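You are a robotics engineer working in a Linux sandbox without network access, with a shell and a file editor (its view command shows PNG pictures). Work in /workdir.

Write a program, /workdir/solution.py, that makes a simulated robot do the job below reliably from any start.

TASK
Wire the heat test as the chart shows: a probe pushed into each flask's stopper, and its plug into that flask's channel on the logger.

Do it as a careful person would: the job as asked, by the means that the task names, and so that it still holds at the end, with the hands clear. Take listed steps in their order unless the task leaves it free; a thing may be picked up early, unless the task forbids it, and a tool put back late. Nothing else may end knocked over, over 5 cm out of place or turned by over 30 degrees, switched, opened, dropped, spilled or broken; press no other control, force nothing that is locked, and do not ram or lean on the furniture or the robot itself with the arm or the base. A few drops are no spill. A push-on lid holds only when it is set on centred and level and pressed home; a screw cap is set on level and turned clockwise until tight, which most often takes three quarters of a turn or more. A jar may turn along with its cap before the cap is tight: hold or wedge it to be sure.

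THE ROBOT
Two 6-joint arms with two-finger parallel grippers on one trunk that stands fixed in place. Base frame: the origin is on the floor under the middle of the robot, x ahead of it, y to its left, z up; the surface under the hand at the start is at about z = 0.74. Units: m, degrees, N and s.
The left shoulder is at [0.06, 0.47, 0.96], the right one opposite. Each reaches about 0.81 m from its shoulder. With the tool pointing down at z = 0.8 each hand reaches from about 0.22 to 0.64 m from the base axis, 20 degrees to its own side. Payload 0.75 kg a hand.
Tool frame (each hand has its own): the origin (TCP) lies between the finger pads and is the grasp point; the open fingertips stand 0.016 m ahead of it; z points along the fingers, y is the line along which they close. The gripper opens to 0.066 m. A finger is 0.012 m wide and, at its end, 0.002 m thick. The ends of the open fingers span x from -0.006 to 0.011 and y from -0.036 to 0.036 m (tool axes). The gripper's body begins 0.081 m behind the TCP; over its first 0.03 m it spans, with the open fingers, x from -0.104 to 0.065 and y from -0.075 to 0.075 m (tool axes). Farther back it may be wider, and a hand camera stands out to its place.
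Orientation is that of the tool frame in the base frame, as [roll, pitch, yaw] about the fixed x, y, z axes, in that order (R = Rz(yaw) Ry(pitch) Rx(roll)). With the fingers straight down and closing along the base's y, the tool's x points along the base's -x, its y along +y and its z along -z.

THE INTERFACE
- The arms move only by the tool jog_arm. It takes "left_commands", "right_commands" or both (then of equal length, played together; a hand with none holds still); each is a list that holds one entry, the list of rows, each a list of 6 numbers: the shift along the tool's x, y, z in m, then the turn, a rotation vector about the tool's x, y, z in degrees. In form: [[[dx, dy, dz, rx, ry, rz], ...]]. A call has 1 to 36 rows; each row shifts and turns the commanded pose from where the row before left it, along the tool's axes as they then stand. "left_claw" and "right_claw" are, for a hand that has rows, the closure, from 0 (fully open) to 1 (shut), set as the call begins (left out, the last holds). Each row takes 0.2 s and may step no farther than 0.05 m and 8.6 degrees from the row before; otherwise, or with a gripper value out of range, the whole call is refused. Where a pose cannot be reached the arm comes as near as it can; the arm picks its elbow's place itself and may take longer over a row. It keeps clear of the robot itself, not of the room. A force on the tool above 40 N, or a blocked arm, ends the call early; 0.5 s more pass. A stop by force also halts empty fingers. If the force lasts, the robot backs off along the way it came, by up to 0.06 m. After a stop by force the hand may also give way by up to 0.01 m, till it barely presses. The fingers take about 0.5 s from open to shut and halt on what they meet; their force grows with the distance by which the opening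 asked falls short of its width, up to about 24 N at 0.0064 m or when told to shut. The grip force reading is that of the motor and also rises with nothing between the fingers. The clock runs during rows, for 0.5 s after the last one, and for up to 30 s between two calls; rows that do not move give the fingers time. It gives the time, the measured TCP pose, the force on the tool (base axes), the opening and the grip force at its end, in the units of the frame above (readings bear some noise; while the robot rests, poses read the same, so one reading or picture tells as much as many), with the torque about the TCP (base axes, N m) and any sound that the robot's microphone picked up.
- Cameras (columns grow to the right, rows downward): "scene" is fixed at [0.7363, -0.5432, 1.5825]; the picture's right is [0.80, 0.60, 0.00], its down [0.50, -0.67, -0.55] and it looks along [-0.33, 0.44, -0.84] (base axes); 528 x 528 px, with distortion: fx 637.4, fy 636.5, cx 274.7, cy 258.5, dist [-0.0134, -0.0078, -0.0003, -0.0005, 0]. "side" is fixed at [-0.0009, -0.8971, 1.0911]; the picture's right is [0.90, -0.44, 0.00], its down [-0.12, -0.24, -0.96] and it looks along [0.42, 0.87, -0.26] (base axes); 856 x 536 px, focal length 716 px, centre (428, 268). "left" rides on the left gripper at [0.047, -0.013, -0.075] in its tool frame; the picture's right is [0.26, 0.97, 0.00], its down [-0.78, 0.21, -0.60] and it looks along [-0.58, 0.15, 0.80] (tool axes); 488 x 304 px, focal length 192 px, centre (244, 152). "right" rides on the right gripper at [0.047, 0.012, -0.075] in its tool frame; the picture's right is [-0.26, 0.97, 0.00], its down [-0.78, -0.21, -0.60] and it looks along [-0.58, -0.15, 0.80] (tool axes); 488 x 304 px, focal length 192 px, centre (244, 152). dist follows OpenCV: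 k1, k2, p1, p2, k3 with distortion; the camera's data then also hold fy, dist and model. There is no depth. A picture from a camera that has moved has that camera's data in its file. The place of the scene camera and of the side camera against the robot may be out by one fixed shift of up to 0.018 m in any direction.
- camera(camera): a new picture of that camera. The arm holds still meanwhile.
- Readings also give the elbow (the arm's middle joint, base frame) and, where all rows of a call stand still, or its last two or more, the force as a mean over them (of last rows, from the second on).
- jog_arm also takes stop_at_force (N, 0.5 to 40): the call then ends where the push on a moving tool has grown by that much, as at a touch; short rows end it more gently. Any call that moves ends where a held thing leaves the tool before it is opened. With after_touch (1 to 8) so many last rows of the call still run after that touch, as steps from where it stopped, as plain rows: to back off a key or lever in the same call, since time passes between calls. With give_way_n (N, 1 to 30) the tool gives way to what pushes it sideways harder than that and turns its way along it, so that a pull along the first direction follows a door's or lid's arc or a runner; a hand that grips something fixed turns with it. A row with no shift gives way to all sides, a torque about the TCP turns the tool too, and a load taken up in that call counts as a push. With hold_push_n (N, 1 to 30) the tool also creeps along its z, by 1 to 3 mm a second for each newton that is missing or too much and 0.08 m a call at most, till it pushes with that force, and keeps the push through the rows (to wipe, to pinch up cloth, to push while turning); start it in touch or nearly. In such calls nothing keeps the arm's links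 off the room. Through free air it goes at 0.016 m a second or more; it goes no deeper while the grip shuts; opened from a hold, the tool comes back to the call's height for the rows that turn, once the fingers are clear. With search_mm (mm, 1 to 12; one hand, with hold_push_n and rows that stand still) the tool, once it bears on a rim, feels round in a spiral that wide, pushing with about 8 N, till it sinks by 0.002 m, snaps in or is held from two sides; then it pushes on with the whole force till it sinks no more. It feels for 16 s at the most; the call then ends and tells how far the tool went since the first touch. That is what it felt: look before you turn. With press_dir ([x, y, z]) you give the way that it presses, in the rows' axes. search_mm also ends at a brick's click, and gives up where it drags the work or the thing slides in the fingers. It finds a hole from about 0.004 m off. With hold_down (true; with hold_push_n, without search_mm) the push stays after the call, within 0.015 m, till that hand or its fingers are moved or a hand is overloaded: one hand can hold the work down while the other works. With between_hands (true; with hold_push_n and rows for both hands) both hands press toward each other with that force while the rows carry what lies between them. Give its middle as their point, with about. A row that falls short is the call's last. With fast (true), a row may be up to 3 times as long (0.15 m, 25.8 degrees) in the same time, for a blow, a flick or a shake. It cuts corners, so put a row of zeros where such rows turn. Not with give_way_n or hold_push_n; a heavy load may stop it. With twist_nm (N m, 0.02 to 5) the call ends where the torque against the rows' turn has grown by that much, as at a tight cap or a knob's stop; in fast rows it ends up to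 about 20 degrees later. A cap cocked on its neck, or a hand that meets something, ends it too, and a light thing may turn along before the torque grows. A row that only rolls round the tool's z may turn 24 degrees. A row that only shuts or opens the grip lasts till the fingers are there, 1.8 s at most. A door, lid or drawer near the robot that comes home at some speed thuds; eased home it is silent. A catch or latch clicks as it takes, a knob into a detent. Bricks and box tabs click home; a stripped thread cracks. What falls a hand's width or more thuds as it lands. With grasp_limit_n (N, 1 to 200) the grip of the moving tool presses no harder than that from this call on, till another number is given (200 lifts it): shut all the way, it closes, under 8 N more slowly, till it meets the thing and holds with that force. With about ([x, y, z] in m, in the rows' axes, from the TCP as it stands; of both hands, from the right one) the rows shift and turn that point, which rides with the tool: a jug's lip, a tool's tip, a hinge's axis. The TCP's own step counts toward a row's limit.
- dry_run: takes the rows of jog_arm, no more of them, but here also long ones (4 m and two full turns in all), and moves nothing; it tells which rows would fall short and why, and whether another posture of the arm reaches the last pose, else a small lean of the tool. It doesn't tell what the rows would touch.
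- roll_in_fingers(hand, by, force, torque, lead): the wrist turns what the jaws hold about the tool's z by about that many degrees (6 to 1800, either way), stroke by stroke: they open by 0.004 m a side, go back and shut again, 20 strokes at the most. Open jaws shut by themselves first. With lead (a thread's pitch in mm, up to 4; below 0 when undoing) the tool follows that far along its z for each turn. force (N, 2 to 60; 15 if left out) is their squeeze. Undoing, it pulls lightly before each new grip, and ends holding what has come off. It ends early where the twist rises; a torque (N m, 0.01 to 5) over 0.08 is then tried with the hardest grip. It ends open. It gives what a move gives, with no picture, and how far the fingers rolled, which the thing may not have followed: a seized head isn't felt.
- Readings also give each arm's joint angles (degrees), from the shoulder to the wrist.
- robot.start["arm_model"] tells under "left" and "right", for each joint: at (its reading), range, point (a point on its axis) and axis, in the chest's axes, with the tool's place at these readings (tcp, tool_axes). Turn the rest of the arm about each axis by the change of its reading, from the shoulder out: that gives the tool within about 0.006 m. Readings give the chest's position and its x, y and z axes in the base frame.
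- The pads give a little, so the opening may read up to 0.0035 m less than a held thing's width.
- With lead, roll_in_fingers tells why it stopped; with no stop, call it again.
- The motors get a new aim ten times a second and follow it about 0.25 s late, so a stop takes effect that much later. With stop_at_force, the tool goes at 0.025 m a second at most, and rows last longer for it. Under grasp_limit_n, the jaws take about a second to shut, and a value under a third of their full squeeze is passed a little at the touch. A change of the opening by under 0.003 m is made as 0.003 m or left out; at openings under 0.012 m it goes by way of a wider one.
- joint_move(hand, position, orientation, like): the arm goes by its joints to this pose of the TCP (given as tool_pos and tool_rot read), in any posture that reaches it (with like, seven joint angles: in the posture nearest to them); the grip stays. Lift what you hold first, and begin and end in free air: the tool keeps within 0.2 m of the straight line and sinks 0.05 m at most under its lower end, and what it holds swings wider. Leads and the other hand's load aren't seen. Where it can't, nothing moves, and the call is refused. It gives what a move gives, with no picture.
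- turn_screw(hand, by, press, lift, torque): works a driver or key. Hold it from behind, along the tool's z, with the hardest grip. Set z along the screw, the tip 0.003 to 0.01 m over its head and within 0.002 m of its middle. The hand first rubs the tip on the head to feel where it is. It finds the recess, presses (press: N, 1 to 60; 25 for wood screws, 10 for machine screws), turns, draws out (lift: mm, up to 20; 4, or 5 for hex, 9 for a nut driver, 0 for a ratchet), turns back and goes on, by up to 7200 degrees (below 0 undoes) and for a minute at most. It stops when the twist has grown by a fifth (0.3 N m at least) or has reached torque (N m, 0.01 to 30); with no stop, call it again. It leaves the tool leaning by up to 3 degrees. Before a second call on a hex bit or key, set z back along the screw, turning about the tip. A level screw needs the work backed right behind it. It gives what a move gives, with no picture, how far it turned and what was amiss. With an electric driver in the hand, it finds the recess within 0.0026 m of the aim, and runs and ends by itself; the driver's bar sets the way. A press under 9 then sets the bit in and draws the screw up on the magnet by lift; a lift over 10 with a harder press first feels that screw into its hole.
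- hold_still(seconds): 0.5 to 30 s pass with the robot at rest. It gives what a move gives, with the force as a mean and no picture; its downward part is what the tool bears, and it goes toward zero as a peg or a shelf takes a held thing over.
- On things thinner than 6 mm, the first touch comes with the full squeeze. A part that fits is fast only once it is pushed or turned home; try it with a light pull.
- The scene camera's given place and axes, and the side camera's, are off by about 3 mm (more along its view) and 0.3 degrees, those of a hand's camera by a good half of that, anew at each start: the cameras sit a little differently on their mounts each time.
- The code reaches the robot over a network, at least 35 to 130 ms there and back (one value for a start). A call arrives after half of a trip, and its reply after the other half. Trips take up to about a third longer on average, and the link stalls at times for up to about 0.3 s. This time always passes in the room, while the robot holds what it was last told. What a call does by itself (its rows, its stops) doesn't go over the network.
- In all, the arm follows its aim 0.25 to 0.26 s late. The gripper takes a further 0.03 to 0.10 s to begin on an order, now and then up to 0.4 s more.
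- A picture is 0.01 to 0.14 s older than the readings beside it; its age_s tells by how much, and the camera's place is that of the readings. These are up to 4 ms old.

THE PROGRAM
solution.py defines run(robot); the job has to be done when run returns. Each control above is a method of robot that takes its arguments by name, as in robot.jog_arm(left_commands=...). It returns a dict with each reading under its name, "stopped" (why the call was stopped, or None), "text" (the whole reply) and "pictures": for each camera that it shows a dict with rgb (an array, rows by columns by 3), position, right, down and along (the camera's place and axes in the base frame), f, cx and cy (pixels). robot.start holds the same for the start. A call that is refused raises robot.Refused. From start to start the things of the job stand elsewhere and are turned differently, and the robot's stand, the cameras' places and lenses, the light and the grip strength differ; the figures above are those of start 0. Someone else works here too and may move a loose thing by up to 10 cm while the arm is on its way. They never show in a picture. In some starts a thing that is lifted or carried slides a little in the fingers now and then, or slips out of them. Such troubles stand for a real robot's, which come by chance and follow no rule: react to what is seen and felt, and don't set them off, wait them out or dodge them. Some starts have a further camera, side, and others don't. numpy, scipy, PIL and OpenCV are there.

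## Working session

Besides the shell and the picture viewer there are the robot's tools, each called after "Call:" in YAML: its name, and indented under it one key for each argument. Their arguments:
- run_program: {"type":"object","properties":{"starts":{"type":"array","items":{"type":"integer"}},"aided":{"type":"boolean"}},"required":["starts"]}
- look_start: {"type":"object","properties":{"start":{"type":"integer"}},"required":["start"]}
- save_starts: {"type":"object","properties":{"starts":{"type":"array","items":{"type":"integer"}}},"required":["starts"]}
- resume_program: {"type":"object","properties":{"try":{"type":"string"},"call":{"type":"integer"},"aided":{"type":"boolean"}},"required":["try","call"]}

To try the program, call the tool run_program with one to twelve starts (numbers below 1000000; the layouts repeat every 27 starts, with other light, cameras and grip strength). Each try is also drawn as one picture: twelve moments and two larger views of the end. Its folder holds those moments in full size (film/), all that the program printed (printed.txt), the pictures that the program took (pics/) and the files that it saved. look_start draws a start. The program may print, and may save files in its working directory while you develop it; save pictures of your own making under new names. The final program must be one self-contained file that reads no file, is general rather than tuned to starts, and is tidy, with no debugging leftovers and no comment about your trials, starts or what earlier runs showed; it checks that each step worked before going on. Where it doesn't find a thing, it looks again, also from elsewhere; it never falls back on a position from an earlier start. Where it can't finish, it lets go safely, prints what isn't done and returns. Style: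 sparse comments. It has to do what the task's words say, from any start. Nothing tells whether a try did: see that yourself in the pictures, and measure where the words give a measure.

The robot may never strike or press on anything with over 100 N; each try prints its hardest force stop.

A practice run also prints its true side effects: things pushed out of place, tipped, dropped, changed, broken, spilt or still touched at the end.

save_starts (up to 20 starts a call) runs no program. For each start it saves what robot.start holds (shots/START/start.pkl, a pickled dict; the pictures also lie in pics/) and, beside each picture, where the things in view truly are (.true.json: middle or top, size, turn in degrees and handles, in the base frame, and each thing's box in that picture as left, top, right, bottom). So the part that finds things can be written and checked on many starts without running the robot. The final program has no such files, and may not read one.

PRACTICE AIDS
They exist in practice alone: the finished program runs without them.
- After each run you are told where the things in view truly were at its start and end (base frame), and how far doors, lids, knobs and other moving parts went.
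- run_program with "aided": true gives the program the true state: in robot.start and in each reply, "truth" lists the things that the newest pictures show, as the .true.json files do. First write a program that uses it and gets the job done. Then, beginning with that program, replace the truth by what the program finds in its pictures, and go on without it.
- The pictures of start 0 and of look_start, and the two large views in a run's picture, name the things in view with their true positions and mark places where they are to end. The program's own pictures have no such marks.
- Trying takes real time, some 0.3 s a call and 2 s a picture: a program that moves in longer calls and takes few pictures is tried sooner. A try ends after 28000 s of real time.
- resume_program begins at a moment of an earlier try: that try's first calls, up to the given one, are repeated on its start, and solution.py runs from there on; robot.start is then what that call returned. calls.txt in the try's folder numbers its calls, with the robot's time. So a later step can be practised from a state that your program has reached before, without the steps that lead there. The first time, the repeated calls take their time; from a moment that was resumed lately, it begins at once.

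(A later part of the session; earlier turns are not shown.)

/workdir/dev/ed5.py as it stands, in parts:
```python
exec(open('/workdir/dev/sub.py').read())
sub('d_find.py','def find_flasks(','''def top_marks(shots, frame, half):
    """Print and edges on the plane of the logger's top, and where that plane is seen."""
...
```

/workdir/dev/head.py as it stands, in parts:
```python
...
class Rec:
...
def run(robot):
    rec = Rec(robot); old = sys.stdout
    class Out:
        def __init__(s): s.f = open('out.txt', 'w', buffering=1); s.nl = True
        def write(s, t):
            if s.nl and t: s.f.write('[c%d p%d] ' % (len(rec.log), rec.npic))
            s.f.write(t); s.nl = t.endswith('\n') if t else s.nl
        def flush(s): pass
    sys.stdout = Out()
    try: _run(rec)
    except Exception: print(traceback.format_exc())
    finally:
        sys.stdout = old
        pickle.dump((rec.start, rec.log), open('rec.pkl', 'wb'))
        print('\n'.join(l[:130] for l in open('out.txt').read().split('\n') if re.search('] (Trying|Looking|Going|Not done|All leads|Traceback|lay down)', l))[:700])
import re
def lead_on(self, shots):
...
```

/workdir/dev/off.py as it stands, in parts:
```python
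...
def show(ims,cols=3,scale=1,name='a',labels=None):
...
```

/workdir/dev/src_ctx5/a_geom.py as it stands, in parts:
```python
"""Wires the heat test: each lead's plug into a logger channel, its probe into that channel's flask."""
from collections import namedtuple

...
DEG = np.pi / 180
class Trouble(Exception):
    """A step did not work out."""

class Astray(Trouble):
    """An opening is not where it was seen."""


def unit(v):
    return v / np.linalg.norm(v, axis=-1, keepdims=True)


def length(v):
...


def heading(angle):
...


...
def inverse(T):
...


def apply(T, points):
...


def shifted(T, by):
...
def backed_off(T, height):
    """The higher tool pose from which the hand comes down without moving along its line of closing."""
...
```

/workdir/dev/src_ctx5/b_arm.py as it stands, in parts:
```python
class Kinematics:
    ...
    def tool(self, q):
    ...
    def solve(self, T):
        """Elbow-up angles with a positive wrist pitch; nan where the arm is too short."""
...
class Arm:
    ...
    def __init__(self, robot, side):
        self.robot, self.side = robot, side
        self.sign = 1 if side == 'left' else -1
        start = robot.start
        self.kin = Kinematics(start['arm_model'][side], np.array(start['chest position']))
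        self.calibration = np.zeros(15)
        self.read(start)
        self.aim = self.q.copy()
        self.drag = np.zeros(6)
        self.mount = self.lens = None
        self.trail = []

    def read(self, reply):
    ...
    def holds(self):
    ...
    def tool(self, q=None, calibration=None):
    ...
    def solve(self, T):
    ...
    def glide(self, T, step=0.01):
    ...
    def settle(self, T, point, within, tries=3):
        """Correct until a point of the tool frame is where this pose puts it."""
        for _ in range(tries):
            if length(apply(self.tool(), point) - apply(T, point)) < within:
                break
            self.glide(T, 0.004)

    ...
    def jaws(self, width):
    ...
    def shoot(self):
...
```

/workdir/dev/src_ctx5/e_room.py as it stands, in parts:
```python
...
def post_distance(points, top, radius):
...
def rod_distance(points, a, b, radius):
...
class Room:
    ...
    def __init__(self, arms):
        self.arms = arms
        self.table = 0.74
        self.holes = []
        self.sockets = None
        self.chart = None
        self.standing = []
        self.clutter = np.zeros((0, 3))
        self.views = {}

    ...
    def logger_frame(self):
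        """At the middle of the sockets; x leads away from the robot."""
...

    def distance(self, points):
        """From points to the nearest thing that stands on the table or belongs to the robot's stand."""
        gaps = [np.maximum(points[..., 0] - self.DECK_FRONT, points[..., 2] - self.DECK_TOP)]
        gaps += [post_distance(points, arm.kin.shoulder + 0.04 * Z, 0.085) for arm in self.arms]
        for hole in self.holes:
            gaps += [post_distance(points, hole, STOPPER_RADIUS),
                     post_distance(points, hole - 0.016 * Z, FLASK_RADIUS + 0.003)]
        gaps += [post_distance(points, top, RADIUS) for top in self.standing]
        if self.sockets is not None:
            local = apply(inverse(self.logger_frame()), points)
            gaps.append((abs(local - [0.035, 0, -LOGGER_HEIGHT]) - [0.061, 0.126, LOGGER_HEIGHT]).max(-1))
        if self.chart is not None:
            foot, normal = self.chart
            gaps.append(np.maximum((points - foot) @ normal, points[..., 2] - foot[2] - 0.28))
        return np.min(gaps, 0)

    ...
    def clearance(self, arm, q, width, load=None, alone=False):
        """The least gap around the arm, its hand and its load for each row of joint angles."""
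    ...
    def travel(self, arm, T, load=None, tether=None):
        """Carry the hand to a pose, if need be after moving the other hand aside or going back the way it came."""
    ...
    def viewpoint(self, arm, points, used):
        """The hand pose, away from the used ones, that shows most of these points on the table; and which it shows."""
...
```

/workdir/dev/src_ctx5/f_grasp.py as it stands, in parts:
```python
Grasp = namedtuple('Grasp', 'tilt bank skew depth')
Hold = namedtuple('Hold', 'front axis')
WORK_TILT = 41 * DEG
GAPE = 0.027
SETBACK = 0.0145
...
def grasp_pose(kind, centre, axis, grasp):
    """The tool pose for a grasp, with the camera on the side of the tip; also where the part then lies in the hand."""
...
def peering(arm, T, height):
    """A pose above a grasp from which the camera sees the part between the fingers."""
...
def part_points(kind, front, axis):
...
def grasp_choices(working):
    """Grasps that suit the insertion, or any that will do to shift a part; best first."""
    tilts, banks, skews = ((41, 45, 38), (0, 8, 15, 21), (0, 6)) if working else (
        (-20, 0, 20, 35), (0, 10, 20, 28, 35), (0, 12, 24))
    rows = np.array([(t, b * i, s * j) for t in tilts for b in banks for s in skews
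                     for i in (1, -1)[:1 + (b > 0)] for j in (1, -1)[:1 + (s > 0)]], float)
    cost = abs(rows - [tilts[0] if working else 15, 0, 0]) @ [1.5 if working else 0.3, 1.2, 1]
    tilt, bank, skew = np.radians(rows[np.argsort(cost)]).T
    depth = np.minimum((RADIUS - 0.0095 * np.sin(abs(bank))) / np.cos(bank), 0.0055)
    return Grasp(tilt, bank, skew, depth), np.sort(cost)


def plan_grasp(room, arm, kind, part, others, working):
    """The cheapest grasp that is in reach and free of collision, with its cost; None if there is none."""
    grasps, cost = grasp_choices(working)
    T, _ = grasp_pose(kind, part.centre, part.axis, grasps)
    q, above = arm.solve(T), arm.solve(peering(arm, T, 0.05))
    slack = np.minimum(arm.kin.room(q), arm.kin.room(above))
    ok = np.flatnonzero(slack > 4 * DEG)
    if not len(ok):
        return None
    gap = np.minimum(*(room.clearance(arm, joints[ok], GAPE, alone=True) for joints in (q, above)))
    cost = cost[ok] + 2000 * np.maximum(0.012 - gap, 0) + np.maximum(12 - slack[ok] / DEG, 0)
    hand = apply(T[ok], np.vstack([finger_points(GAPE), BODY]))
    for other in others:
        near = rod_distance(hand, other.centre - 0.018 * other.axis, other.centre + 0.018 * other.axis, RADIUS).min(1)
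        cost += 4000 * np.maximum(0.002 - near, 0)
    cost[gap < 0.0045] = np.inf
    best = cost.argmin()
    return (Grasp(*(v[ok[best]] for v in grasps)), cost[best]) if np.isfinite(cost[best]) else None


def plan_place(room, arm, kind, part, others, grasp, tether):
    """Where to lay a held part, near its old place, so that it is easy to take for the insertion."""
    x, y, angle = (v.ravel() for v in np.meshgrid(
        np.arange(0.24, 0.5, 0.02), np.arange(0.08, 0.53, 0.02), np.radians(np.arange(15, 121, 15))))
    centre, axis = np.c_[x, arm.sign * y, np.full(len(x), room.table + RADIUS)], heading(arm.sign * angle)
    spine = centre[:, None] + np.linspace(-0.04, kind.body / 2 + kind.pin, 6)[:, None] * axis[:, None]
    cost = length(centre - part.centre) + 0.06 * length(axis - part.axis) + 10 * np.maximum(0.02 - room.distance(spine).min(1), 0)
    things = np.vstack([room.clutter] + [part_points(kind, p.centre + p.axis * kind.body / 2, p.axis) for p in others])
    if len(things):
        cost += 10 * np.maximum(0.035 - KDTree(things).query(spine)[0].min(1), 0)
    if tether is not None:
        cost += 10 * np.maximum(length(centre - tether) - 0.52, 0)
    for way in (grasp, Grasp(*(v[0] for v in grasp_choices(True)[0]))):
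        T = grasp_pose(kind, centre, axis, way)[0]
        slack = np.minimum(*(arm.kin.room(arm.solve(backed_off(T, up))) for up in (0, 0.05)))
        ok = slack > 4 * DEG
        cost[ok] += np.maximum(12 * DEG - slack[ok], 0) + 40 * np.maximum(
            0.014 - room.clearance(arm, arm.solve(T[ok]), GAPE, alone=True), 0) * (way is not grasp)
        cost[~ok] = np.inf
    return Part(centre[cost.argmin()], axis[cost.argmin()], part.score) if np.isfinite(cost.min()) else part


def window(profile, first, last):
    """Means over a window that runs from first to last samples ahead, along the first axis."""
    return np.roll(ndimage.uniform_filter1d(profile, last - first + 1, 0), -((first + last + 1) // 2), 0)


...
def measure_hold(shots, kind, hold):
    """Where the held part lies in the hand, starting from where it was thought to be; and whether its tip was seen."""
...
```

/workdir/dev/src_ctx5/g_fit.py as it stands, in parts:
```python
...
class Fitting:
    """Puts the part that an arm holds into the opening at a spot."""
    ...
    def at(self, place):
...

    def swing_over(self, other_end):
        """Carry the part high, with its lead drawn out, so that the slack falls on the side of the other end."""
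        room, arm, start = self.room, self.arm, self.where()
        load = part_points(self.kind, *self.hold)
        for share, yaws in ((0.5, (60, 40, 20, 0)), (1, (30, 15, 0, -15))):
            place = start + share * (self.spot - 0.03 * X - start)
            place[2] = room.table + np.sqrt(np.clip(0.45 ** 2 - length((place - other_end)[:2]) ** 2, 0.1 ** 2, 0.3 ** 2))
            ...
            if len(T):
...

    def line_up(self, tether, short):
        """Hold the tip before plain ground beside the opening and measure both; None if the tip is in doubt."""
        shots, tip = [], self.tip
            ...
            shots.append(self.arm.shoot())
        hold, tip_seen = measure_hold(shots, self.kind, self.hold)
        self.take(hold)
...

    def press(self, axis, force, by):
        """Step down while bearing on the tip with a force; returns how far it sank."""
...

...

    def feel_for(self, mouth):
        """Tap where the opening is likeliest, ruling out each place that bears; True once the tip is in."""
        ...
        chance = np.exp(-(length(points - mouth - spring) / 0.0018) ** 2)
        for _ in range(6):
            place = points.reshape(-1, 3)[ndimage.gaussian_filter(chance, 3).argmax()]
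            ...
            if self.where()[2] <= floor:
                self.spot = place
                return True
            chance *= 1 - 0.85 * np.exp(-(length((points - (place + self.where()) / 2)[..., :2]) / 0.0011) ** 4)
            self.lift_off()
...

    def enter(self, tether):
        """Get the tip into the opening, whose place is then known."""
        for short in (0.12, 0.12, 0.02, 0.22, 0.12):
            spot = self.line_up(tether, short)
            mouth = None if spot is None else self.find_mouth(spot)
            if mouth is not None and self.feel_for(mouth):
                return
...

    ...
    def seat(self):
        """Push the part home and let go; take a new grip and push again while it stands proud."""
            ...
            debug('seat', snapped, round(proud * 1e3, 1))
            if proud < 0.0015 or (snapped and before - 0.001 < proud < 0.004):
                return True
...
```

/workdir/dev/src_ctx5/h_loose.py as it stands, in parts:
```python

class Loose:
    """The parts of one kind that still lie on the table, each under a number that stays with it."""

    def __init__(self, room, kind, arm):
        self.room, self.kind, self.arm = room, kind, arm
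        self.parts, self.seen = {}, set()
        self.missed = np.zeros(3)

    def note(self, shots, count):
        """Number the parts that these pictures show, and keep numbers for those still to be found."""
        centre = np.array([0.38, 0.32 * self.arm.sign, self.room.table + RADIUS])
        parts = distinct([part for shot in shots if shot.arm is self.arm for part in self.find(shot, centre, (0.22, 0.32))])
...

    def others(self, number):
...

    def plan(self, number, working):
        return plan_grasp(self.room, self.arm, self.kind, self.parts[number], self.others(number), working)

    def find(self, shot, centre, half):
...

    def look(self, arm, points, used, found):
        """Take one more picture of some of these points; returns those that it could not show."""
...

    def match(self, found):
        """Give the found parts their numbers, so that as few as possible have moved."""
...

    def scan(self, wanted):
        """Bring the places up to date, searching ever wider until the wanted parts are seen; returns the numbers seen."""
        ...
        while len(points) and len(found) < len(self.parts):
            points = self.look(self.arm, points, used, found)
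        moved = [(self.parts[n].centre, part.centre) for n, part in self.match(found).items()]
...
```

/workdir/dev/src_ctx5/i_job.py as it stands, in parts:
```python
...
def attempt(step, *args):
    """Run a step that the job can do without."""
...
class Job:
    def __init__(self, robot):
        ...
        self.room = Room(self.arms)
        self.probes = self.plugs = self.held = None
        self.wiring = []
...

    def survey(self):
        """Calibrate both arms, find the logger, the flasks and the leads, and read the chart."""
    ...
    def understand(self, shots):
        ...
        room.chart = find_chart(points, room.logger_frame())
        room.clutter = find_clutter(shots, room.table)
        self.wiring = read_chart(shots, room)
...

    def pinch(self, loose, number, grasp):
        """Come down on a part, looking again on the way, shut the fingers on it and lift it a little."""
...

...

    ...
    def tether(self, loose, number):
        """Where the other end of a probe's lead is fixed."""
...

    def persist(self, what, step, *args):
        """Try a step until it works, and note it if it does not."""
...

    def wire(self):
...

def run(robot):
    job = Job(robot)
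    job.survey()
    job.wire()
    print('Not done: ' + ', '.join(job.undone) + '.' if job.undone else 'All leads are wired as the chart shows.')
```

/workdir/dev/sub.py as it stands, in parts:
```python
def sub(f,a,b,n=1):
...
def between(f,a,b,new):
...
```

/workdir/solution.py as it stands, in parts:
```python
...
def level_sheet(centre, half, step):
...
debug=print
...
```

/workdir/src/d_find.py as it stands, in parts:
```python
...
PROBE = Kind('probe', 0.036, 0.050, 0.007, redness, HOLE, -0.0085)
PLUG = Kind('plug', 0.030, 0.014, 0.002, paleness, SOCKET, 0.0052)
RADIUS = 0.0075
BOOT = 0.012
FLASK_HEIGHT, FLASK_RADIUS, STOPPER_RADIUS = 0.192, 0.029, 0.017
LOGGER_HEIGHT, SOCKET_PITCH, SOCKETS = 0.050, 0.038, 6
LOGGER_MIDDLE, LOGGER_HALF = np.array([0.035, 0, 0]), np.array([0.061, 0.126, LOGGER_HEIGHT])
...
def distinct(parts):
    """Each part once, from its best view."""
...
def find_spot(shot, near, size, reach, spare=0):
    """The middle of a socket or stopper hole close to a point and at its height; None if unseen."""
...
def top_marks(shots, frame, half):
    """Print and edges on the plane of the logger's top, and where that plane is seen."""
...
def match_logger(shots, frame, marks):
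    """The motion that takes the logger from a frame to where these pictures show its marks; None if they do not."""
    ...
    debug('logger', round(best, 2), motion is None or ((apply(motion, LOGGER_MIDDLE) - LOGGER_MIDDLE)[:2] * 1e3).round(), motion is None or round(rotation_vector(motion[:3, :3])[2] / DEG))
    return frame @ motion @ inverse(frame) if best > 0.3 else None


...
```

View /workdir/v/a.png

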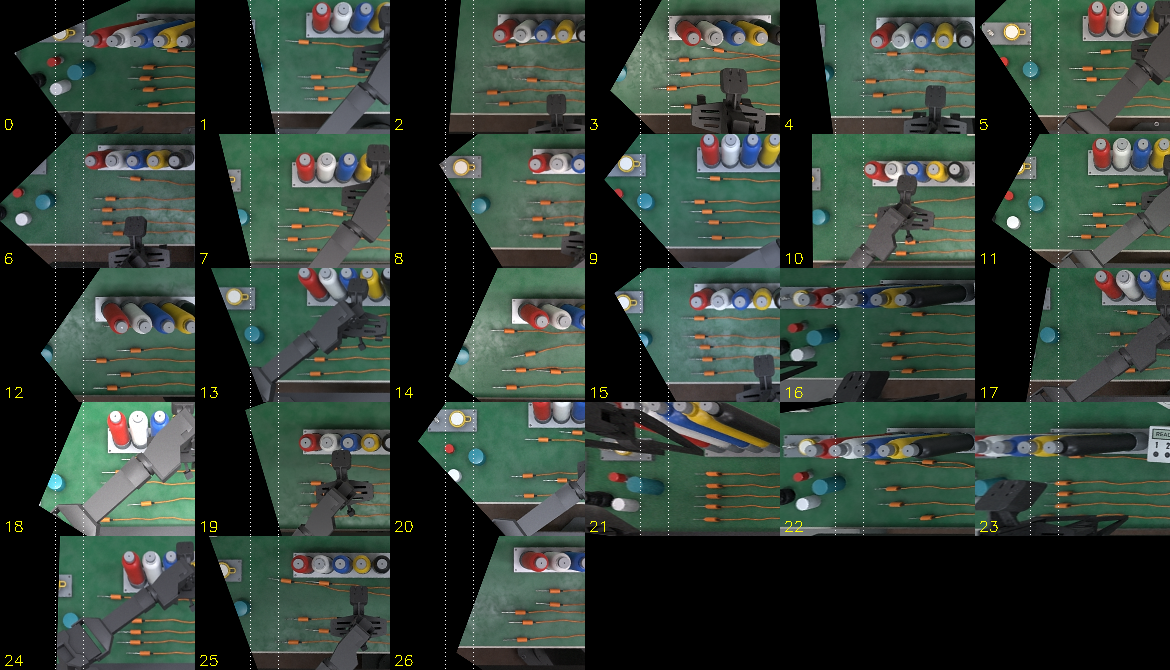

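```bash
cd /workdir && cat > dev/ed6.py <<'E'
exec(open('/workdir/dev/sub.py').read())
between('a_geom.py','class Astray(','def unit(','')
sub('b_arm.py','''        """Correct until a point of the tool frame is where this pose puts it."""
        for _ in range(tries):
            if length(apply(self.tool(), point) - apply(T, point)) < within:''','''        """Correct until a point of the tool frame is where this pose puts it, or the hand bears on something."""
        for _ in range(tries):
            if length(apply(self.tool(), point) - apply(T, point)) < within or self.force[2] > 9:''')
sub('b_arm.py','''        self.trail = []
''','''        self.trail, self.offsets = [], []
''')
sub('d_find.py','''    return frame @ motion @ inverse(frame) if best > 0.3 else None
''','''    if best > 0.4 or (best > 0.2 and length(motion[:3, 3]) < 0.015):
        return frame @ motion @ inverse(frame)
''')
sub('d_find.py','''RADIUS = 0.0075
BOOT = 0.012
''','''RADIUS, BOOT = 0.0075, 0.012
SPAN = 0.53  # from a probe to its plug, with the lead just slack
''')

# room
sub('e_room.py','''        self.sockets = None
        self.chart = None
        self.standing = []
''','''        self.sockets = self.marks = self.chart = None
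        self.standing = []
''')
sub('e_room.py','''        gaps += [post_distance(points, top, RADIUS) for top in self.standing]
        if self.sockets is not None:
            local = apply(inverse(self.logger_frame()), points)
            gaps.append((abs(local - [0.035, 0, -LOGGER_HEIGHT]) - [0.061, 0.126, LOGGER_HEIGHT]).max(-1))
''','''        gaps += [post_distance(points, self.opening(kind, index) + (kind.body + BOOT) * Z, RADIUS) for kind, index in self.standing]
        if self.sockets is not None:
            gaps.append(self.logger_distance(points))
''')
sub('e_room.py','''    def distance(self, points):''','''    def opening(self, kind, index):
        return (self.sockets if kind is PLUG else self.holes)[index]

    def logger_motion(self, shots):
        return match_logger(shots, self.logger_frame(), self.marks)

    def logger_distance(self, points):
        return (abs(apply(inverse(self.logger_frame()), points) - LOGGER_MIDDLE + LOGGER_HEIGHT * Z) - LOGGER_HALF).max(-1)

    def distance(self, points):''')
s=open('/workdir/src/e_room.py').read()
s+='''
    def look_at(self, arm, points, used):
        """A picture of some of these points from a new side, or None; and the points that it does not show."""
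        T, shown = self.viewpoint(arm, points, used)
        if not shown.any():
            return None, points[:0]
        if arm.width < arm.OPENING - 0.005:
            arm.jaws(arm.OPENING)
        self.travel(arm, T)
        shot = arm.shoot()
        used.append(shot.origin)
        return shot, points[~shown]

    def follow_logger(self, arm):
        """Bring the logger's place up to date."""
        shots, used = [], []
        for spread in (1, 1, 2, 2, 2):
            points = level_sheet(LOGGER_MIDDLE, spread * LOGGER_HALF[:2], 0.03).reshape(-1, 3)
            shot, _ = self.look_at(arm, apply(self.logger_frame(), points), used)
            shots += [shot] if shot else []
            motion = self.logger_motion(shots) if shot else None
            if motion is not None:
                moved = apply(motion, self.sockets)
                if length(moved - self.sockets).max() > 0.005:
                    self.sockets = moved
                return
        raise Trouble('the logger was not found')
'''
open('/workdir/src/e_room.py','w').write(s)

# grasps
sub('f_grasp.py','def plan_grasp(room, arm, kind, part, others, working):','def plan_grasp(room, arm, kind, part, others, working, failed):')
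sub('f_grasp.py','''    grasps, cost = grasp_choices(working)
''','''    grasps, cost = grasp_choices(working)
    for grasp in failed:
        cost = cost + 20 * np.exp(-(length(np.transpose(grasps[:3]) - grasp[:3]) / (12 * DEG)) ** 2)
''')
sub('f_grasp.py','(RADIUS - 0.0095 * np.sin(abs(bank)))','(RADIUS - 0.011 * np.sin(abs(bank)))')
between('f_grasp.py','def plan_place(','    for way in (grasp','''def lead_distance(points, part):
    """From points to the first stretch of a part's lead."""
    return rod_distance(points, part.centre - 0.03 * part.axis, part.centre - 0.2 * part.axis, 0)


def plan_place(room, arm, kind, part, others, grasp, tether):
    """Where to lay a held part, near its old place, so that it is easy to take and leaves little slack to a tether."""
    x, y, angle = (v.ravel() for v in np.meshgrid(
        np.arange(0.24, 0.5, 0.02), np.arange(0.08, 0.51, 0.02), np.radians(np.arange(15, 121, 15))))
    centre, axis = np.c_[x, arm.sign * y, np.full(len(x), room.table + RADIUS)], heading(arm.sign * angle)
    spine = centre[:, None] + np.linspace(-0.04, kind.body / 2 + kind.pin, 6)[:, None] * axis[:, None]
    cost = length(centre - part.centre) + 0.06 * length(axis - part.axis) + 10 * np.maximum(0.02 - room.distance(spine).min(1), 0)
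    things = np.vstack([room.clutter] + [part_points(kind, p.centre + p.axis * kind.body / 2, p.axis) for p in others])
    if len(things):
        cost += 10 * np.maximum(0.035 - KDTree(things).query(spine)[0].min(1), 0)
    for other in others:
        cost += 5 * np.maximum(0.025 - lead_distance(centre, other), 0)
    if tether is not None:
        slack = SPAN - length(centre - tether)
        cost += 20 * np.maximum(-slack, 0) + 1.3 * np.maximum(slack - 0.03, 0)
''')
sub('f_grasp.py','def window(','''def plan_hold_out(room, arm, grasp, anchor, other):
    """A hand pose that holds a probe up with its lead drawn out from an anchor, and still slack to another point."""
    away, up, swing = (v.ravel() for v in np.radians(np.meshgrid(np.arange(95, 131, 5), np.arange(6, 31, 4), np.arange(-45, 46, 15))))
    centre = anchor + SPAN * (heading(away) * np.cos(up)[:, None] + np.sin(up)[:, None] * Z)
    T, hold = grasp_pose(PROBE, centre, heading(away + swing), grasp)
    cost = 2 * abs(away - 105 * DEG) + abs(up - 20 * DEG) + 0.3 * abs(swing) + 50 * np.maximum(length(centre - other) - SPAN - 0.01, 0)
    ok = np.flatnonzero(arm.kin.room(arm.solve(T)) > 8 * DEG)
    if len(ok):
        ok = ok[room.clearance(arm, arm.solve(T[ok]), arm.width, part_points(PROBE, *hold), alone=True) > 0.03]
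    if not len(ok):
        raise Trouble('no free place to hold a probe')
    debug('hold out', centre[ok[cost[ok].argmin()]].round(2), round(cost[ok].min(), 2))
    return T[ok[cost[ok].argmin()]]


def window(''')

# fitting
between('g_fit.py','    def swing_over(','    def line_up(','''    def hover(self, tether):
        """Carry the part to a place well above the opening."""
        T = self.at(self.spot + np.outer([0.13, 0.1, 0.07], Z) - 0.04 * self.ahead)
        T = T[(self.arm.kin.room(self.arm.solve(T)) > 3 * DEG).argmax()]
        self.room.travel(self.arm, T, part_points(self.kind, *self.hold), tether)

''')
between('g_fit.py','        hold, tip_seen = measure_hold(shots','    def press(','''        if not self.arm.holds():
            raise Trouble(f'a {self.kind.name} has slipped out')
        hold, tip_seen = measure_hold(shots, self.kind, self.hold)
        self.take(hold)
        near = self.spot
        if self.kind is PLUG:
            motion = self.room.logger_motion(shots)
            if motion is None or length(apply(motion, near) - near) > 0.015:
                raise Trouble('the logger has moved')
            near = apply(motion, near)
        seen = [(shot, find_spot(shot, near, self.kind.opening, 0.009, 3)) for shot in shots]
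        debug('spots', [None if s is None else ((s - self.spot) * 1e3).round(1).tolist()[:2] for _, s in seen])
        debug('lead on it', lead_on(self, shots))
        seen = [(shot.origin, unit(spot - shot.origin)) for shot, spot in seen if spot is not None]
        if len(seen) >= 2 and tip_seen and length(self.tip - tip) < 0.006:
            return np.median([origin + ray * (ray @ (self.spot - origin)) for origin, ray in seen], 0)

''')
sub('g_fit.py','measure both; None if the tip is in doubt.','measure both; None if one is in doubt.')
between('g_fit.py','    def feel_for(','        for _ in range(6)','''    def feel_for(self, mouth, doubt):
        """Tap where the opening is likeliest, ruling out each place that bears; True once the tip is in."""
        spring = (0.0007 + 0.022 * self.kind.pin) * unit((self.arm.kin.shoulder - mouth) * [1, 1, 0])
        points, floor = level_sheet(mouth, 0.007, 0.00025), mouth[2] - self.kind.play
        chance = np.exp(-(length(points - mouth - np.mean([spring] + self.arm.offsets, 0)) / doubt) ** 2)
''')
sub('g_fit.py','''                self.spot = place
''','''                self.spot = place
                self.arm.offsets.append(((place + self.where()) / 2 - mouth) * [1, 1, 0])
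''')
sub('g_fit.py','''        for short in (0.12, 0.12, 0.02, 0.22, 0.12):''','''        for short, doubt in zip((0.12, 0.12, 0.02, 0.22, 0.12), (0.0019, 0.0028, 0.0022, 0.0036, 0.0028)):''')
sub('g_fit.py','self.feel_for(mouth):','self.feel_for(mouth, doubt):')
sub('g_fit.py','if proud < 0.0015 or','if proud < 0.0015 + 0.0006 * snapped or')

# loose parts
between('h_loose.py','class Loose:','    def note(','''class Loose:
    """The parts of one kind that are not yet in place, each under a number that stays with it, and their arm."""

    def __init__(self, room, kind, arm):
        self.room, self.kind, self.arm = room, kind, arm
        self.parts, self.seen = {}, set()
        self.failed = defaultdict(list)
        self.missed = np.zeros(3)
        self.held = None

''')
sub('a_geom.py','import namedtuple','import defaultdict, namedtuple')
sub('h_loose.py','self.others(number), working)','self.others(number), working, self.failed[number])')
between('h_loose.py','    def look(','    def match(','''    def look(self, points, used, found):
        """Take one more picture of some of these points; returns those that it could not show."""
        shot, rest = self.room.look_at(self.arm, points, used)
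        if shot:
            found[:] = distinct(found + self.find(shot, shot.origin, 0.28))
        return rest

''')
sub('h_loose.py','self.look(self.arm, ','self.look(',0)
s=open('/workdir/src/h_loose.py').read()
s+='''
    def pinch(self, number, grasp):
        """Come down on a part, looking again on the way, shut the fingers on it and lift it a little."""
        arm, kind = self.arm, self.kind

        def above(height):
            part = self.parts[number]
            return peering(arm, grasp_pose(kind, part.centre, part.axis, grasp)[0], height)

        def look_again():
            old = self.parts[number]
            near = [part for part in self.find(arm.shoot(), old.centre, 0.012) if part.axis @ old.axis > 0.95]
            debug('refind', near and (((near[0].centre - old.centre) * 1e3).round(1), round(np.cross(old.axis, near[0].axis)[2] / DEG, 1), round(near[0].score, 1)))
            if near:
                self.parts[number] = near[0]
            elif length(old.centre - self.missed) > 0.006:
                self.missed = old.centre
                raise Trouble(f'a {kind.name} is not where it was')

        debug('== grasp', kind.name, number, self.parts[number].centre[:2], self.parts[number].axis[:2].round(2), (np.array(grasp[:3]) / DEG).round())
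        hold = grasp_pose(kind, Z, X, grasp)[1]
        self.failed[number].append(grasp)
        arm.jaws(GAPE)
        self.room.travel(arm, above(0.05))
        look_again()
        arm.glide(above(0.022))
        look_again()
        arm.glide(above(0.006))
        arm.settle(above(0), hold.front, 0.0015)
        debug('down', ((apply(arm.tool(), hold.front) - apply(above(0), hold.front)) * 1e3).round(1), arm.force)
        arm.jaws(0)
        debug('width', arm.width)
        if not arm.holds():
            raise Trouble(f'the fingers did not close on a {kind.name} alone')
        self.held = Held(number, grasp, hold)
        arm.glide(backed_off(arm.tool(), 0.02))
        self.check_grip()
        self.failed[number].clear()

    def check_grip(self):
        if not self.arm.holds():
            raise Trouble(f'a {self.kind.name} has slipped out')

    def where(self):
        """The middle of the held part."""
        front, axis = self.held.hold
        return apply(self.arm.tool(), front - self.kind.body / 2 * axis)

    def carry(self, T, tether=None):
        self.room.travel(self.arm, T, part_points(self.kind, *self.held.hold), tether)
        self.check_grip()

    def release(self):
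        arm, self.held = self.arm, None
        arm.jaws(max(GAPE, arm.width + 0.005))
        if arm.tool()[2, 3] < self.room.table + 0.05:
            arm.glide(backed_off(arm.tool(), 0.04))

    def lay_down(self, tether=None):
        """Put the held part on a free place where it is easy to take."""
        self.check_grip()
        number, grasp, _ = self.held
        part = plan_place(self.room, self.arm, self.kind, self.parts[number], self.others(number), grasp, tether)
        debug('lay', self.kind.name, number, part.centre[:2], part.axis[:2].round(2), tether is None or round(length(part.centre - tether), 2))
        T = grasp_pose(self.kind, part.centre, part.axis, grasp)[0]
        self.carry(backed_off(T, 0.035), tether)
        self.parts[number] = part
        self.arm.glide(backed_off(T, 0.012))
        self.arm.glide(shifted(T, 0.002 * Z), 0.004)
        self.release()

    def pick_up(self, number):
        """Pick a part up in whatever way is easiest."""
        plans = [plan for plan in (self.plan(number, False), self.plan(number, True)) if plan]
        if not plans:
            raise Trouble(f'a {self.kind.name} lies where it cannot be gripped')
        self.pinch(number, min(plans, key=lambda plan: plan[1])[0])

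    def take(self, number, tether=None):
        """Pick a part up for its insertion; one that lies awkwardly is first laid elsewhere."""
        fine, rough = self.plan(number, True), self.plan(number, False)
        debug('plans', fine and round(fine[1]), rough and round(rough[1]))
        if not fine or (rough and fine[1] > rough[1] + 25):
            self.pick_up(number)
            self.lay_down(tether)
            self.locate(number)
            fine = self.plan(number, True)
        if not fine:
            raise Trouble(f'a {self.kind.name} lies where it cannot be gripped')
        self.pinch(number, fine[0])

    def locate(self, number):
        if number not in self.scan([number]):
            raise Trouble(f'a {self.kind.name} was not found')

    def fitting(self, index):
        """Raise the held part, and see how it lies in the hand."""
        self.arm.glide(shifted(self.arm.tool(), max(self.room.table + 0.06 - self.where()[2], 0) * Z), 0.015)
        self.check_grip()
        hold = measure_hold([self.arm.shoot()], self.kind, self.held.hold)[0]
        return Fitting(self.room, self.arm, self.kind, hold, self.room.opening(self.kind, index))

    def insert(self, fitting, index, tether):
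        """Put the held part into an opening; True if it went home."""
        fitting.enter(tether)
        home = fitting.seat()
        self.room.standing.append((self.kind, index))
        del self.parts[self.held.number]
        self.held = None
        return home
'''
open('/workdir/src/h_loose.py','w').write(s)
sub('f_grasp.py',"Hold = namedtuple('Hold', 'front axis')\n","Hold = namedtuple('Hold', 'front axis')\nHeld = namedtuple('Held', 'number grasp hold')\n")

# job
sub('i_job.py','self.probes = self.plugs = self.held = None','self.probes = self.plugs = None')
sub('i_job.py','''        room.clutter = find_clutter''','''        room.marks = top_marks(shots, room.logger_frame(), 0.14)[0]
        room.clutter = find_clutter''')
between('i_job.py','    def pinch(','    def persist(','''    def tether(self, probe):
        """Where the other end of a probe's lead is held fast, if it is."""
        for socket, number in self.plugged.items():
            if number == probe:
                return self.room.sockets[socket] + (PLUG.body + BOOT) * Z
        return self.plugs.where() if self.plugs.held else None

    def next_plug(self):
        """The plug in sight that lies farthest back, unless another lead runs along it or it could not be gripped."""
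        plugs = self.plugs

        def cost(number):
            centre = plugs.parts[number].centre
            crowded = any(lead_distance(centre, other) < 0.02 for other in plugs.others(number))
            stuck = not (plugs.plan(number, False) or plugs.plan(number, True))
            return 0.1 * crowded + 0.03 * len(plugs.failed[number]) + stuck - centre[0]

        if not plugs.scan([]) and not plugs.scan(plugs.parts):
            raise Trouble('a plug was not found')
        return min(plugs.seen, key=cost)

    def tug(self):
        """Lift the held plug until one probe follows; returns that probe's number."""
        probes, plugs = self.probes, self.plugs
        free = [n for n in probes.parts if n not in self.partner.values()]
        if len(free) == 1:
            return free[0]
        for rise in (0.05, 0.04, 0.04, 0.03, 0.03):
            before, known = dict(probes.parts), probes.seen
            away = unit((plugs.where() - np.mean([before[n].centre for n in free], 0)) * [0.3, 1, 0])
            plugs.carry(shifted(self.right.tool(), 0.018 * away + rise * Z))
            known = known & probes.scan(free)
            gone = {n: (probes.parts[n].centre - before[n].centre) @ away for n in free}
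            first, second = sorted(free, key=gone.get)[::-1][:2]
            if known >= set(free) and 0.009 < gone[first] < 0.06 and gone[second] < 0.4 * gone[first]:
                return first
        plugs.failed[plugs.held.number].append(plugs.held.grasp)
        raise Trouble('no single probe followed a plug')

    def peel(self, line):
        """Draw a lead that runs under the logger out toward the robot, with a hand at each end."""
        room = self.room
        if room.logger_distance(line).min() < 0.002:
            front = room.sockets[:, 0].min() - 0.13
            inward = 0.5 * max(length(self.probes.where() - self.plugs.where()) - SPAN - 0.04, 0)
            for loose in (self.probes, self.plugs):
                x, _, z = loose.where()
                debug('peel', loose.where().round(2), front, inward)
                loose.carry(shifted(loose.arm.tool(), [min(front - x, 0), -loose.arm.sign * inward, room.table + 0.05 - z]))

    def bring_over(self, fitting):
        """Carry the plug over its socket, and hold its probe out so that the lead hangs clear of the logger."""
        probes, anchor = self.probes, fitting.spot + (PLUG.body + BOOT) * Z
        if length(probes.where() - anchor) < SPAN:
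            fitting.hover(probes.where())
        probes.carry(plan_hold_out(self.room, self.left, probes.held.grasp, anchor, self.plugs.where()), self.plugs.where())
        fitting.hover(probes.where())

    def plug_in(self, socket):
        probes, plugs = self.probes, self.plugs
        probes.scan(probes.parts)
        self.room.follow_logger(self.right)
        plug = self.next_plug()
        plugs.take(plug)
        if plug not in self.partner:
            self.partner[plug] = self.tug()
            debug('partner', self.partner)
        probe, fitting = self.partner[plug], plugs.fitting(socket)
        probes.locate(probe)
        probes.pick_up(probe)
        self.peel(np.linspace(plugs.parts[plug].centre, probes.parts[probe].centre))
        self.bring_over(fitting)
        home = plugs.insert(fitting, socket, probes.where())
        self.plugged[socket] = probe
        self.free_hands()
        return home

    def probe_in(self, socket, flask):
        probes, probe = self.probes, self.plugged[socket]
        probes.locate(probe)
        probes.take(probe, self.tether(probe))
        return probes.insert(probes.fitting(flask), flask, self.tether(probe))

    def free_hands(self):
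        """Put down or let go of whatever the fingers have."""
        for loose in (self.probes, self.plugs):
            if loose.held:
                attempt(loose.lay_down, self.tether(loose.held.number) if loose is self.probes else None)
            if loose.held or loose.arm.width < GAPE - 0.005:
                attempt(loose.release)

''')
sub('i_job.py','''def run(robot):
    job = Job(robot)
    job.survey()
    job.wire()
''','''def run(robot):
    job = Job(robot)
    try:
        job.survey()
    except Trouble as trouble:
        print(f'Nothing is wired: {trouble}.')
        return
    job.wire()
''')
sub('../dev/head.py','Traceback|lay down)','Traceback|Nothing)')
E
python3 dev/ed6.py && python3 build.py dev dev/e8.py && cat dev/e8.py && python3 -c "import ast;ast.parse(open('/workdir/solution.py').read())" && (python3 -m pyflakes solution.py 2>&1 | head)
```

```text
Job.probe_in=lambda s,a,b: True
python3.13: No module named pyflakes
```

```bash
cd /workdir && wc -l src/*.py && cat src/a_geom.py src/b_arm.py
```

```text
   85 src/a_geom.py
  172 src/b_arm.py
  154 src/c_shot.py
  279 src/d_find.py
  115 src/d_read.py
  204 src/e_room.py
  206 src/f_grasp.py
  186 src/g_fit.py
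  179 src/h_loose.py
  194 src/i_job.py
 1774 total
"""Wires the heat test: each lead's plug into a logger channel, its probe into that channel's flask."""
from collections import defaultdict, namedtuple

import cv2
import numpy as np
from scipy import ndimage
from scipy.optimize import least_squares, linear_sum_assignment
from scipy.spatial import KDTree
from scipy.spatial.transform import Rotation
from scipy.special import expit

X, Y, Z = np.eye(3)
DEG = np.pi / 180


class Trouble(Exception):
    """A step did not work out."""


def unit(v):
    return v / np.linalg.norm(v, axis=-1, keepdims=True)


def length(v):
    return np.linalg.norm(v, axis=-1)


def heading(angle):
    return np.stack([np.cos(angle), np.sin(angle), 0 * np.asarray(angle)], -1)


def wrap(angle):
    return (angle + np.pi) % (2 * np.pi) - np.pi


def turn(axis, angle):
    """Rotation matrices about one unit axis."""
    k = np.cross(np.eye(3), axis)
    angle = np.asarray(angle, float)[..., None, None]
    return np.eye(3) + np.sin(angle) * k + (1 - np.cos(angle)) * (k @ k)


def rotation(vector):
    return Rotation.from_rotvec(vector).as_matrix()


def rotation_vector(R):
    return Rotation.from_matrix(R).as_rotvec()


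def pose(p, R=np.eye(3)):
    p = np.asarray(p, float)
    T = np.zeros(np.broadcast_shapes(p.shape[:-1], R.shape[:-2]) + (4, 4))
    T[..., :3, :3], T[..., :3, 3], T[..., 3, 3] = R, p, 1
    return T


def inverse(T):
    R = np.swapaxes(T[..., :3, :3], -1, -2)
    return pose(-(R @ T[..., :3, 3:])[..., 0], R)


def apply(T, points):
    return np.asarray(points) @ np.swapaxes(T[..., :3, :3], -1, -2) + (
        T[..., None, :3, 3] if T.ndim > 2 and np.ndim(points) > 1 else T[..., :3, 3])


def shifted(T, by):
    return pose(by) @ T


def backed_off(T, height):
    """The higher tool pose from which the hand comes down without moving along its line of closing."""
    across = T[..., :3, 1]
    return shifted(T, height * unit(Z - across * across[..., 2:]))


def placed(tool_point, at, R):
    """The tool pose with orientation R that puts a point of the tool frame at a place."""
    return pose(at - R @ tool_point, R)


def aimed(yaw, tilt, bank=0.0):
    """Fingers down, then tilted forward, banked and yawed."""
    return turn(Z, yaw) @ turn(X, bank) @ turn(Y, -np.asarray(tilt)) @ np.diag([-1.0, 1, -1])


class Kinematics:
    """Closed-form model of one arm; angles are waist, shoulder, elbow, roll, pitch, roll."""
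    SIGN = np.array([-1, 1, 1, -1, 1, -1])
    FLANGE = turn(Y, np.pi / 2)

    def __init__(self, model, chest):
        moving = [i for i, (low, high) in enumerate(model['range']) if high > low]
        points = np.array(model['point'])[moving] + chest
        tool = pose(model['tcp'] + chest, np.array(model['tool_axes']).T)
        self.shoulder = points[1]
        self.links = length(np.diff([points[1], points[2], points[4], tool[:3, 3]], axis=0))
        zero = self.solve(tool) - self.SIGN * np.radians(model['at'])[moving]
        zero[[0, 3, 4, 5]] = 0
        limits = np.radians(model['range'])[moving] * self.SIGN[:, None] + zero[:, None]
        self.low, self.high = np.sort(limits).T

    def joints(self, q):
        """Elbow, wrist and tool pose."""
        q = np.moveaxis(q, -1, 0)
        R = turn(Z, q[0]) @ turn(Y, q[1])
        elbow = self.shoulder + self.links[0] * R[..., 0]
        R = R @ turn(Y, q[2])
        wrist = elbow + self.links[1] * R[..., 0]
        R = R @ turn(X, q[3]) @ turn(Y, q[4]) @ turn(X, q[5])
        return elbow, wrist, pose(wrist + self.links[2] * R[..., 0], R @ self.FLANGE)

    def tool(self, q):
        return self.joints(q)[2]

    def solve(self, T):
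        """Elbow-up angles with a positive wrist pitch; nan where the arm is too short."""
        a, b, c = self.links
        w = T[..., :3, 3] - c * T[..., :3, 2] - self.shoulder
        d = length(w)
        with np.errstate(invalid='ignore'):
            q0 = np.arctan2(w[..., 1], w[..., 0])
            q1 = -np.arcsin(w[..., 2] / d) - np.arccos((a * a + d * d - b * b) / (2 * a * d))
            q2 = np.arccos((d * d - a * a - b * b) / (2 * a * b))
            M = turn(Y, -q1 - q2) @ turn(Z, -q0) @ T[..., :3, :3] @ self.FLANGE.T
            return np.stack([q0, q1, q2, np.arctan2(M[..., 1, 0], -M[..., 2, 0]),
                             np.arccos(np.clip(M[..., 0, 0], -1, 1)),
                             np.arctan2(M[..., 0, 1], M[..., 0, 2])], -1)

    def room(self, q):
        """Least angle left before a joint limit, a straight elbow or a straight wrist."""
        room = np.minimum(np.minimum(q - self.low, self.high - q).min(-1),
                          np.minimum(q[..., 2], q[..., 4]) - 8 * DEG)
        return np.nan_to_num(room, nan=-1.0)


class Arm:
    """One arm with its calibration; poses are true poses in the base frame."""
    OPENING = 0.066
    FRICTION = np.array([0.12, 0.72, 0.36, 0.18, 0.26, 0.08]) * DEG
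    GIVE = np.array([0.2, 0.21, 0.19, 0.95, 0.39, 2.5]) * DEG  # for each N m

    def __init__(self, robot, side):
        self.robot, self.side = robot, side
        self.sign = 1 if side == 'left' else -1
        start = robot.start
        self.kin = Kinematics(start['arm_model'][side], np.array(start['chest position']))
        self.calibration = np.zeros(15)
        self.read(start)
        self.aim = self.q.copy()
        self.drag = np.zeros(6)
        self.mount = self.lens = None
        self.trail, self.offsets = [], []

    def read(self, reply):
        R = Rotation.from_euler('xyz', reply[self.side + '_tool_rot'], degrees=True).as_matrix()
        self.q = self.kin.solve(pose(reply[self.side + '_tool_pos'], R))
        self.width = reply[self.side + '_gripper_width']
        self.force = np.array(reply[self.side + '_wrist_force'])
        self.snapped = 'snap' in str(reply.get('heard'))

    def holds(self):
        return 0.0112 < self.width < 0.0155

    def tool(self, q=None, calibration=None):
        c = self.calibration if calibration is None else calibration
        return shifted(self.kin.tool((self.q if q is None else q) + c[:6]), c[6:9])

    def eye(self, calibration=None):
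        """The camera's pose in the tool frame."""
        c = self.calibration if calibration is None else calibration
        return self.mount @ pose(c[9:12], rotation(c[12:]))

    def solve(self, T):
        return self.kin.solve(shifted(T, -self.calibration[6:9])) - self.calibration[:6]

    def send(self, aims, width=None):
        """Play a list of commanded joint angles."""
        options = {} if width is None else {self.side + '_claw': float(np.clip(1 - width / self.OPENING, 0, 1))}
        for first in range(0, len(aims), 36):
            part = np.array(aims[first:first + 36])
            poses = self.kin.tool(np.vstack([self.aim, part]))
            steps = inverse(poses[:-1]) @ poses[1:]
            rows = np.hstack([steps[:, :3, 3], rotation_vector(steps[:, :3, :3]) / DEG])
            lead = self.aim - self.q
            try:
                reply = self.robot.jog_arm(**{self.side + '_commands': [rows.tolist()]}, **options)
            except self.robot.Refused as refusal:
                raise Trouble(f'a move was refused ({refusal})')
            self.read(reply)
            self.aim = part[-1]
            self.drag = np.clip(self.drag + self.aim - self.q - lead, -self.FRICTION, self.FRICTION)
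            if reply['stopped']:
                self.aim, self.drag = self.q.copy(), np.zeros(6)
                raise Trouble(f"the {self.side} arm was stopped ({reply['stopped']})")

    def steps_to(self, q, step):
        """Joint-space steps from the present command to q."""
        count = 1
        while True:
            aims = np.linspace(self.aim, q, count + 1)
            T = self.kin.tool(aims)
            steps = inverse(T[:-1]) @ T[1:]
            need = max(length(steps[:, :3, 3]).max() / step, np.abs(aims[1] - aims[0]).max() / (8 * DEG),
                       length(rotation_vector(steps[:, :3, :3])).max() / min(7.5 * DEG, 5 * step))
            if need <= 1:
                return aims[1:]
            count = max(count + 1, int(count * need))

    def move(self, q, step=0.03, sag=None):
        """Go to joint angles, leading each joint by its friction and its sag."""
        if not self.kin.room(q) > -6 * DEG:
            raise Trouble(f'a pose is out of reach of the {self.side} arm')
        error = q - self.q
        drag = self.drag + (np.sign(error) * self.FRICTION - self.drag) * np.minimum(abs(error) / (0.1 * DEG), 1)
        if sag is None:
            sag = self.sag() * (1 if abs(error).max() < 6 * DEG else 0.3)
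        self.send(self.steps_to(q + drag + sag, step))
        if length(self.tool()[:3, 3] - self.tool(q)[:3, 3]) > 0.04:
            self.relax(np.clip(sag, -1.5 * DEG, 1.5 * DEG))
            raise Trouble(f'the {self.side} arm was held back')

    def glide(self, T, step=0.01):
        self.move(self.solve(T), step)

    def settle(self, T, point, within, tries=3):
        """Correct until a point of the tool frame is where this pose puts it, or the hand bears on something."""
        for _ in range(tries):
            if length(apply(self.tool(), point) - apply(T, point)) < within or self.force[2] > 9:
                break
            self.glide(T, 0.004)

    def sag(self):
        """How far the command leads the joints, friction aside."""
        return self.aim - self.q - self.drag

    def sag_under(self, point, force):
        """The further sag with which a point of the tool frame exerts a force."""
        levers = (apply(self.tool(self.q + 1e-5 * np.eye(6)), point) - apply(self.tool(), point)) / 1e-5
        return self.GIVE * (levers @ force)

    def relax(self, sag):
        """Take back any push that the command has built up since it had this sag."""
        self.send(self.steps_to(self.q + sag, 0.012))
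        self.drag = np.zeros(6)

    def jaws(self, width):
        self.send([self.aim] * 4, width)

    def shoot(self):
        picture = self.robot.camera(camera=self.side)['pictures'][self.side]
        if self.mount is None:
            self.mount = inverse(self.kin.tool(self.q)) @ camera_pose(picture)
        shot = Shot(self, picture)
        self.lens = self.lens or shot
        return shot
```

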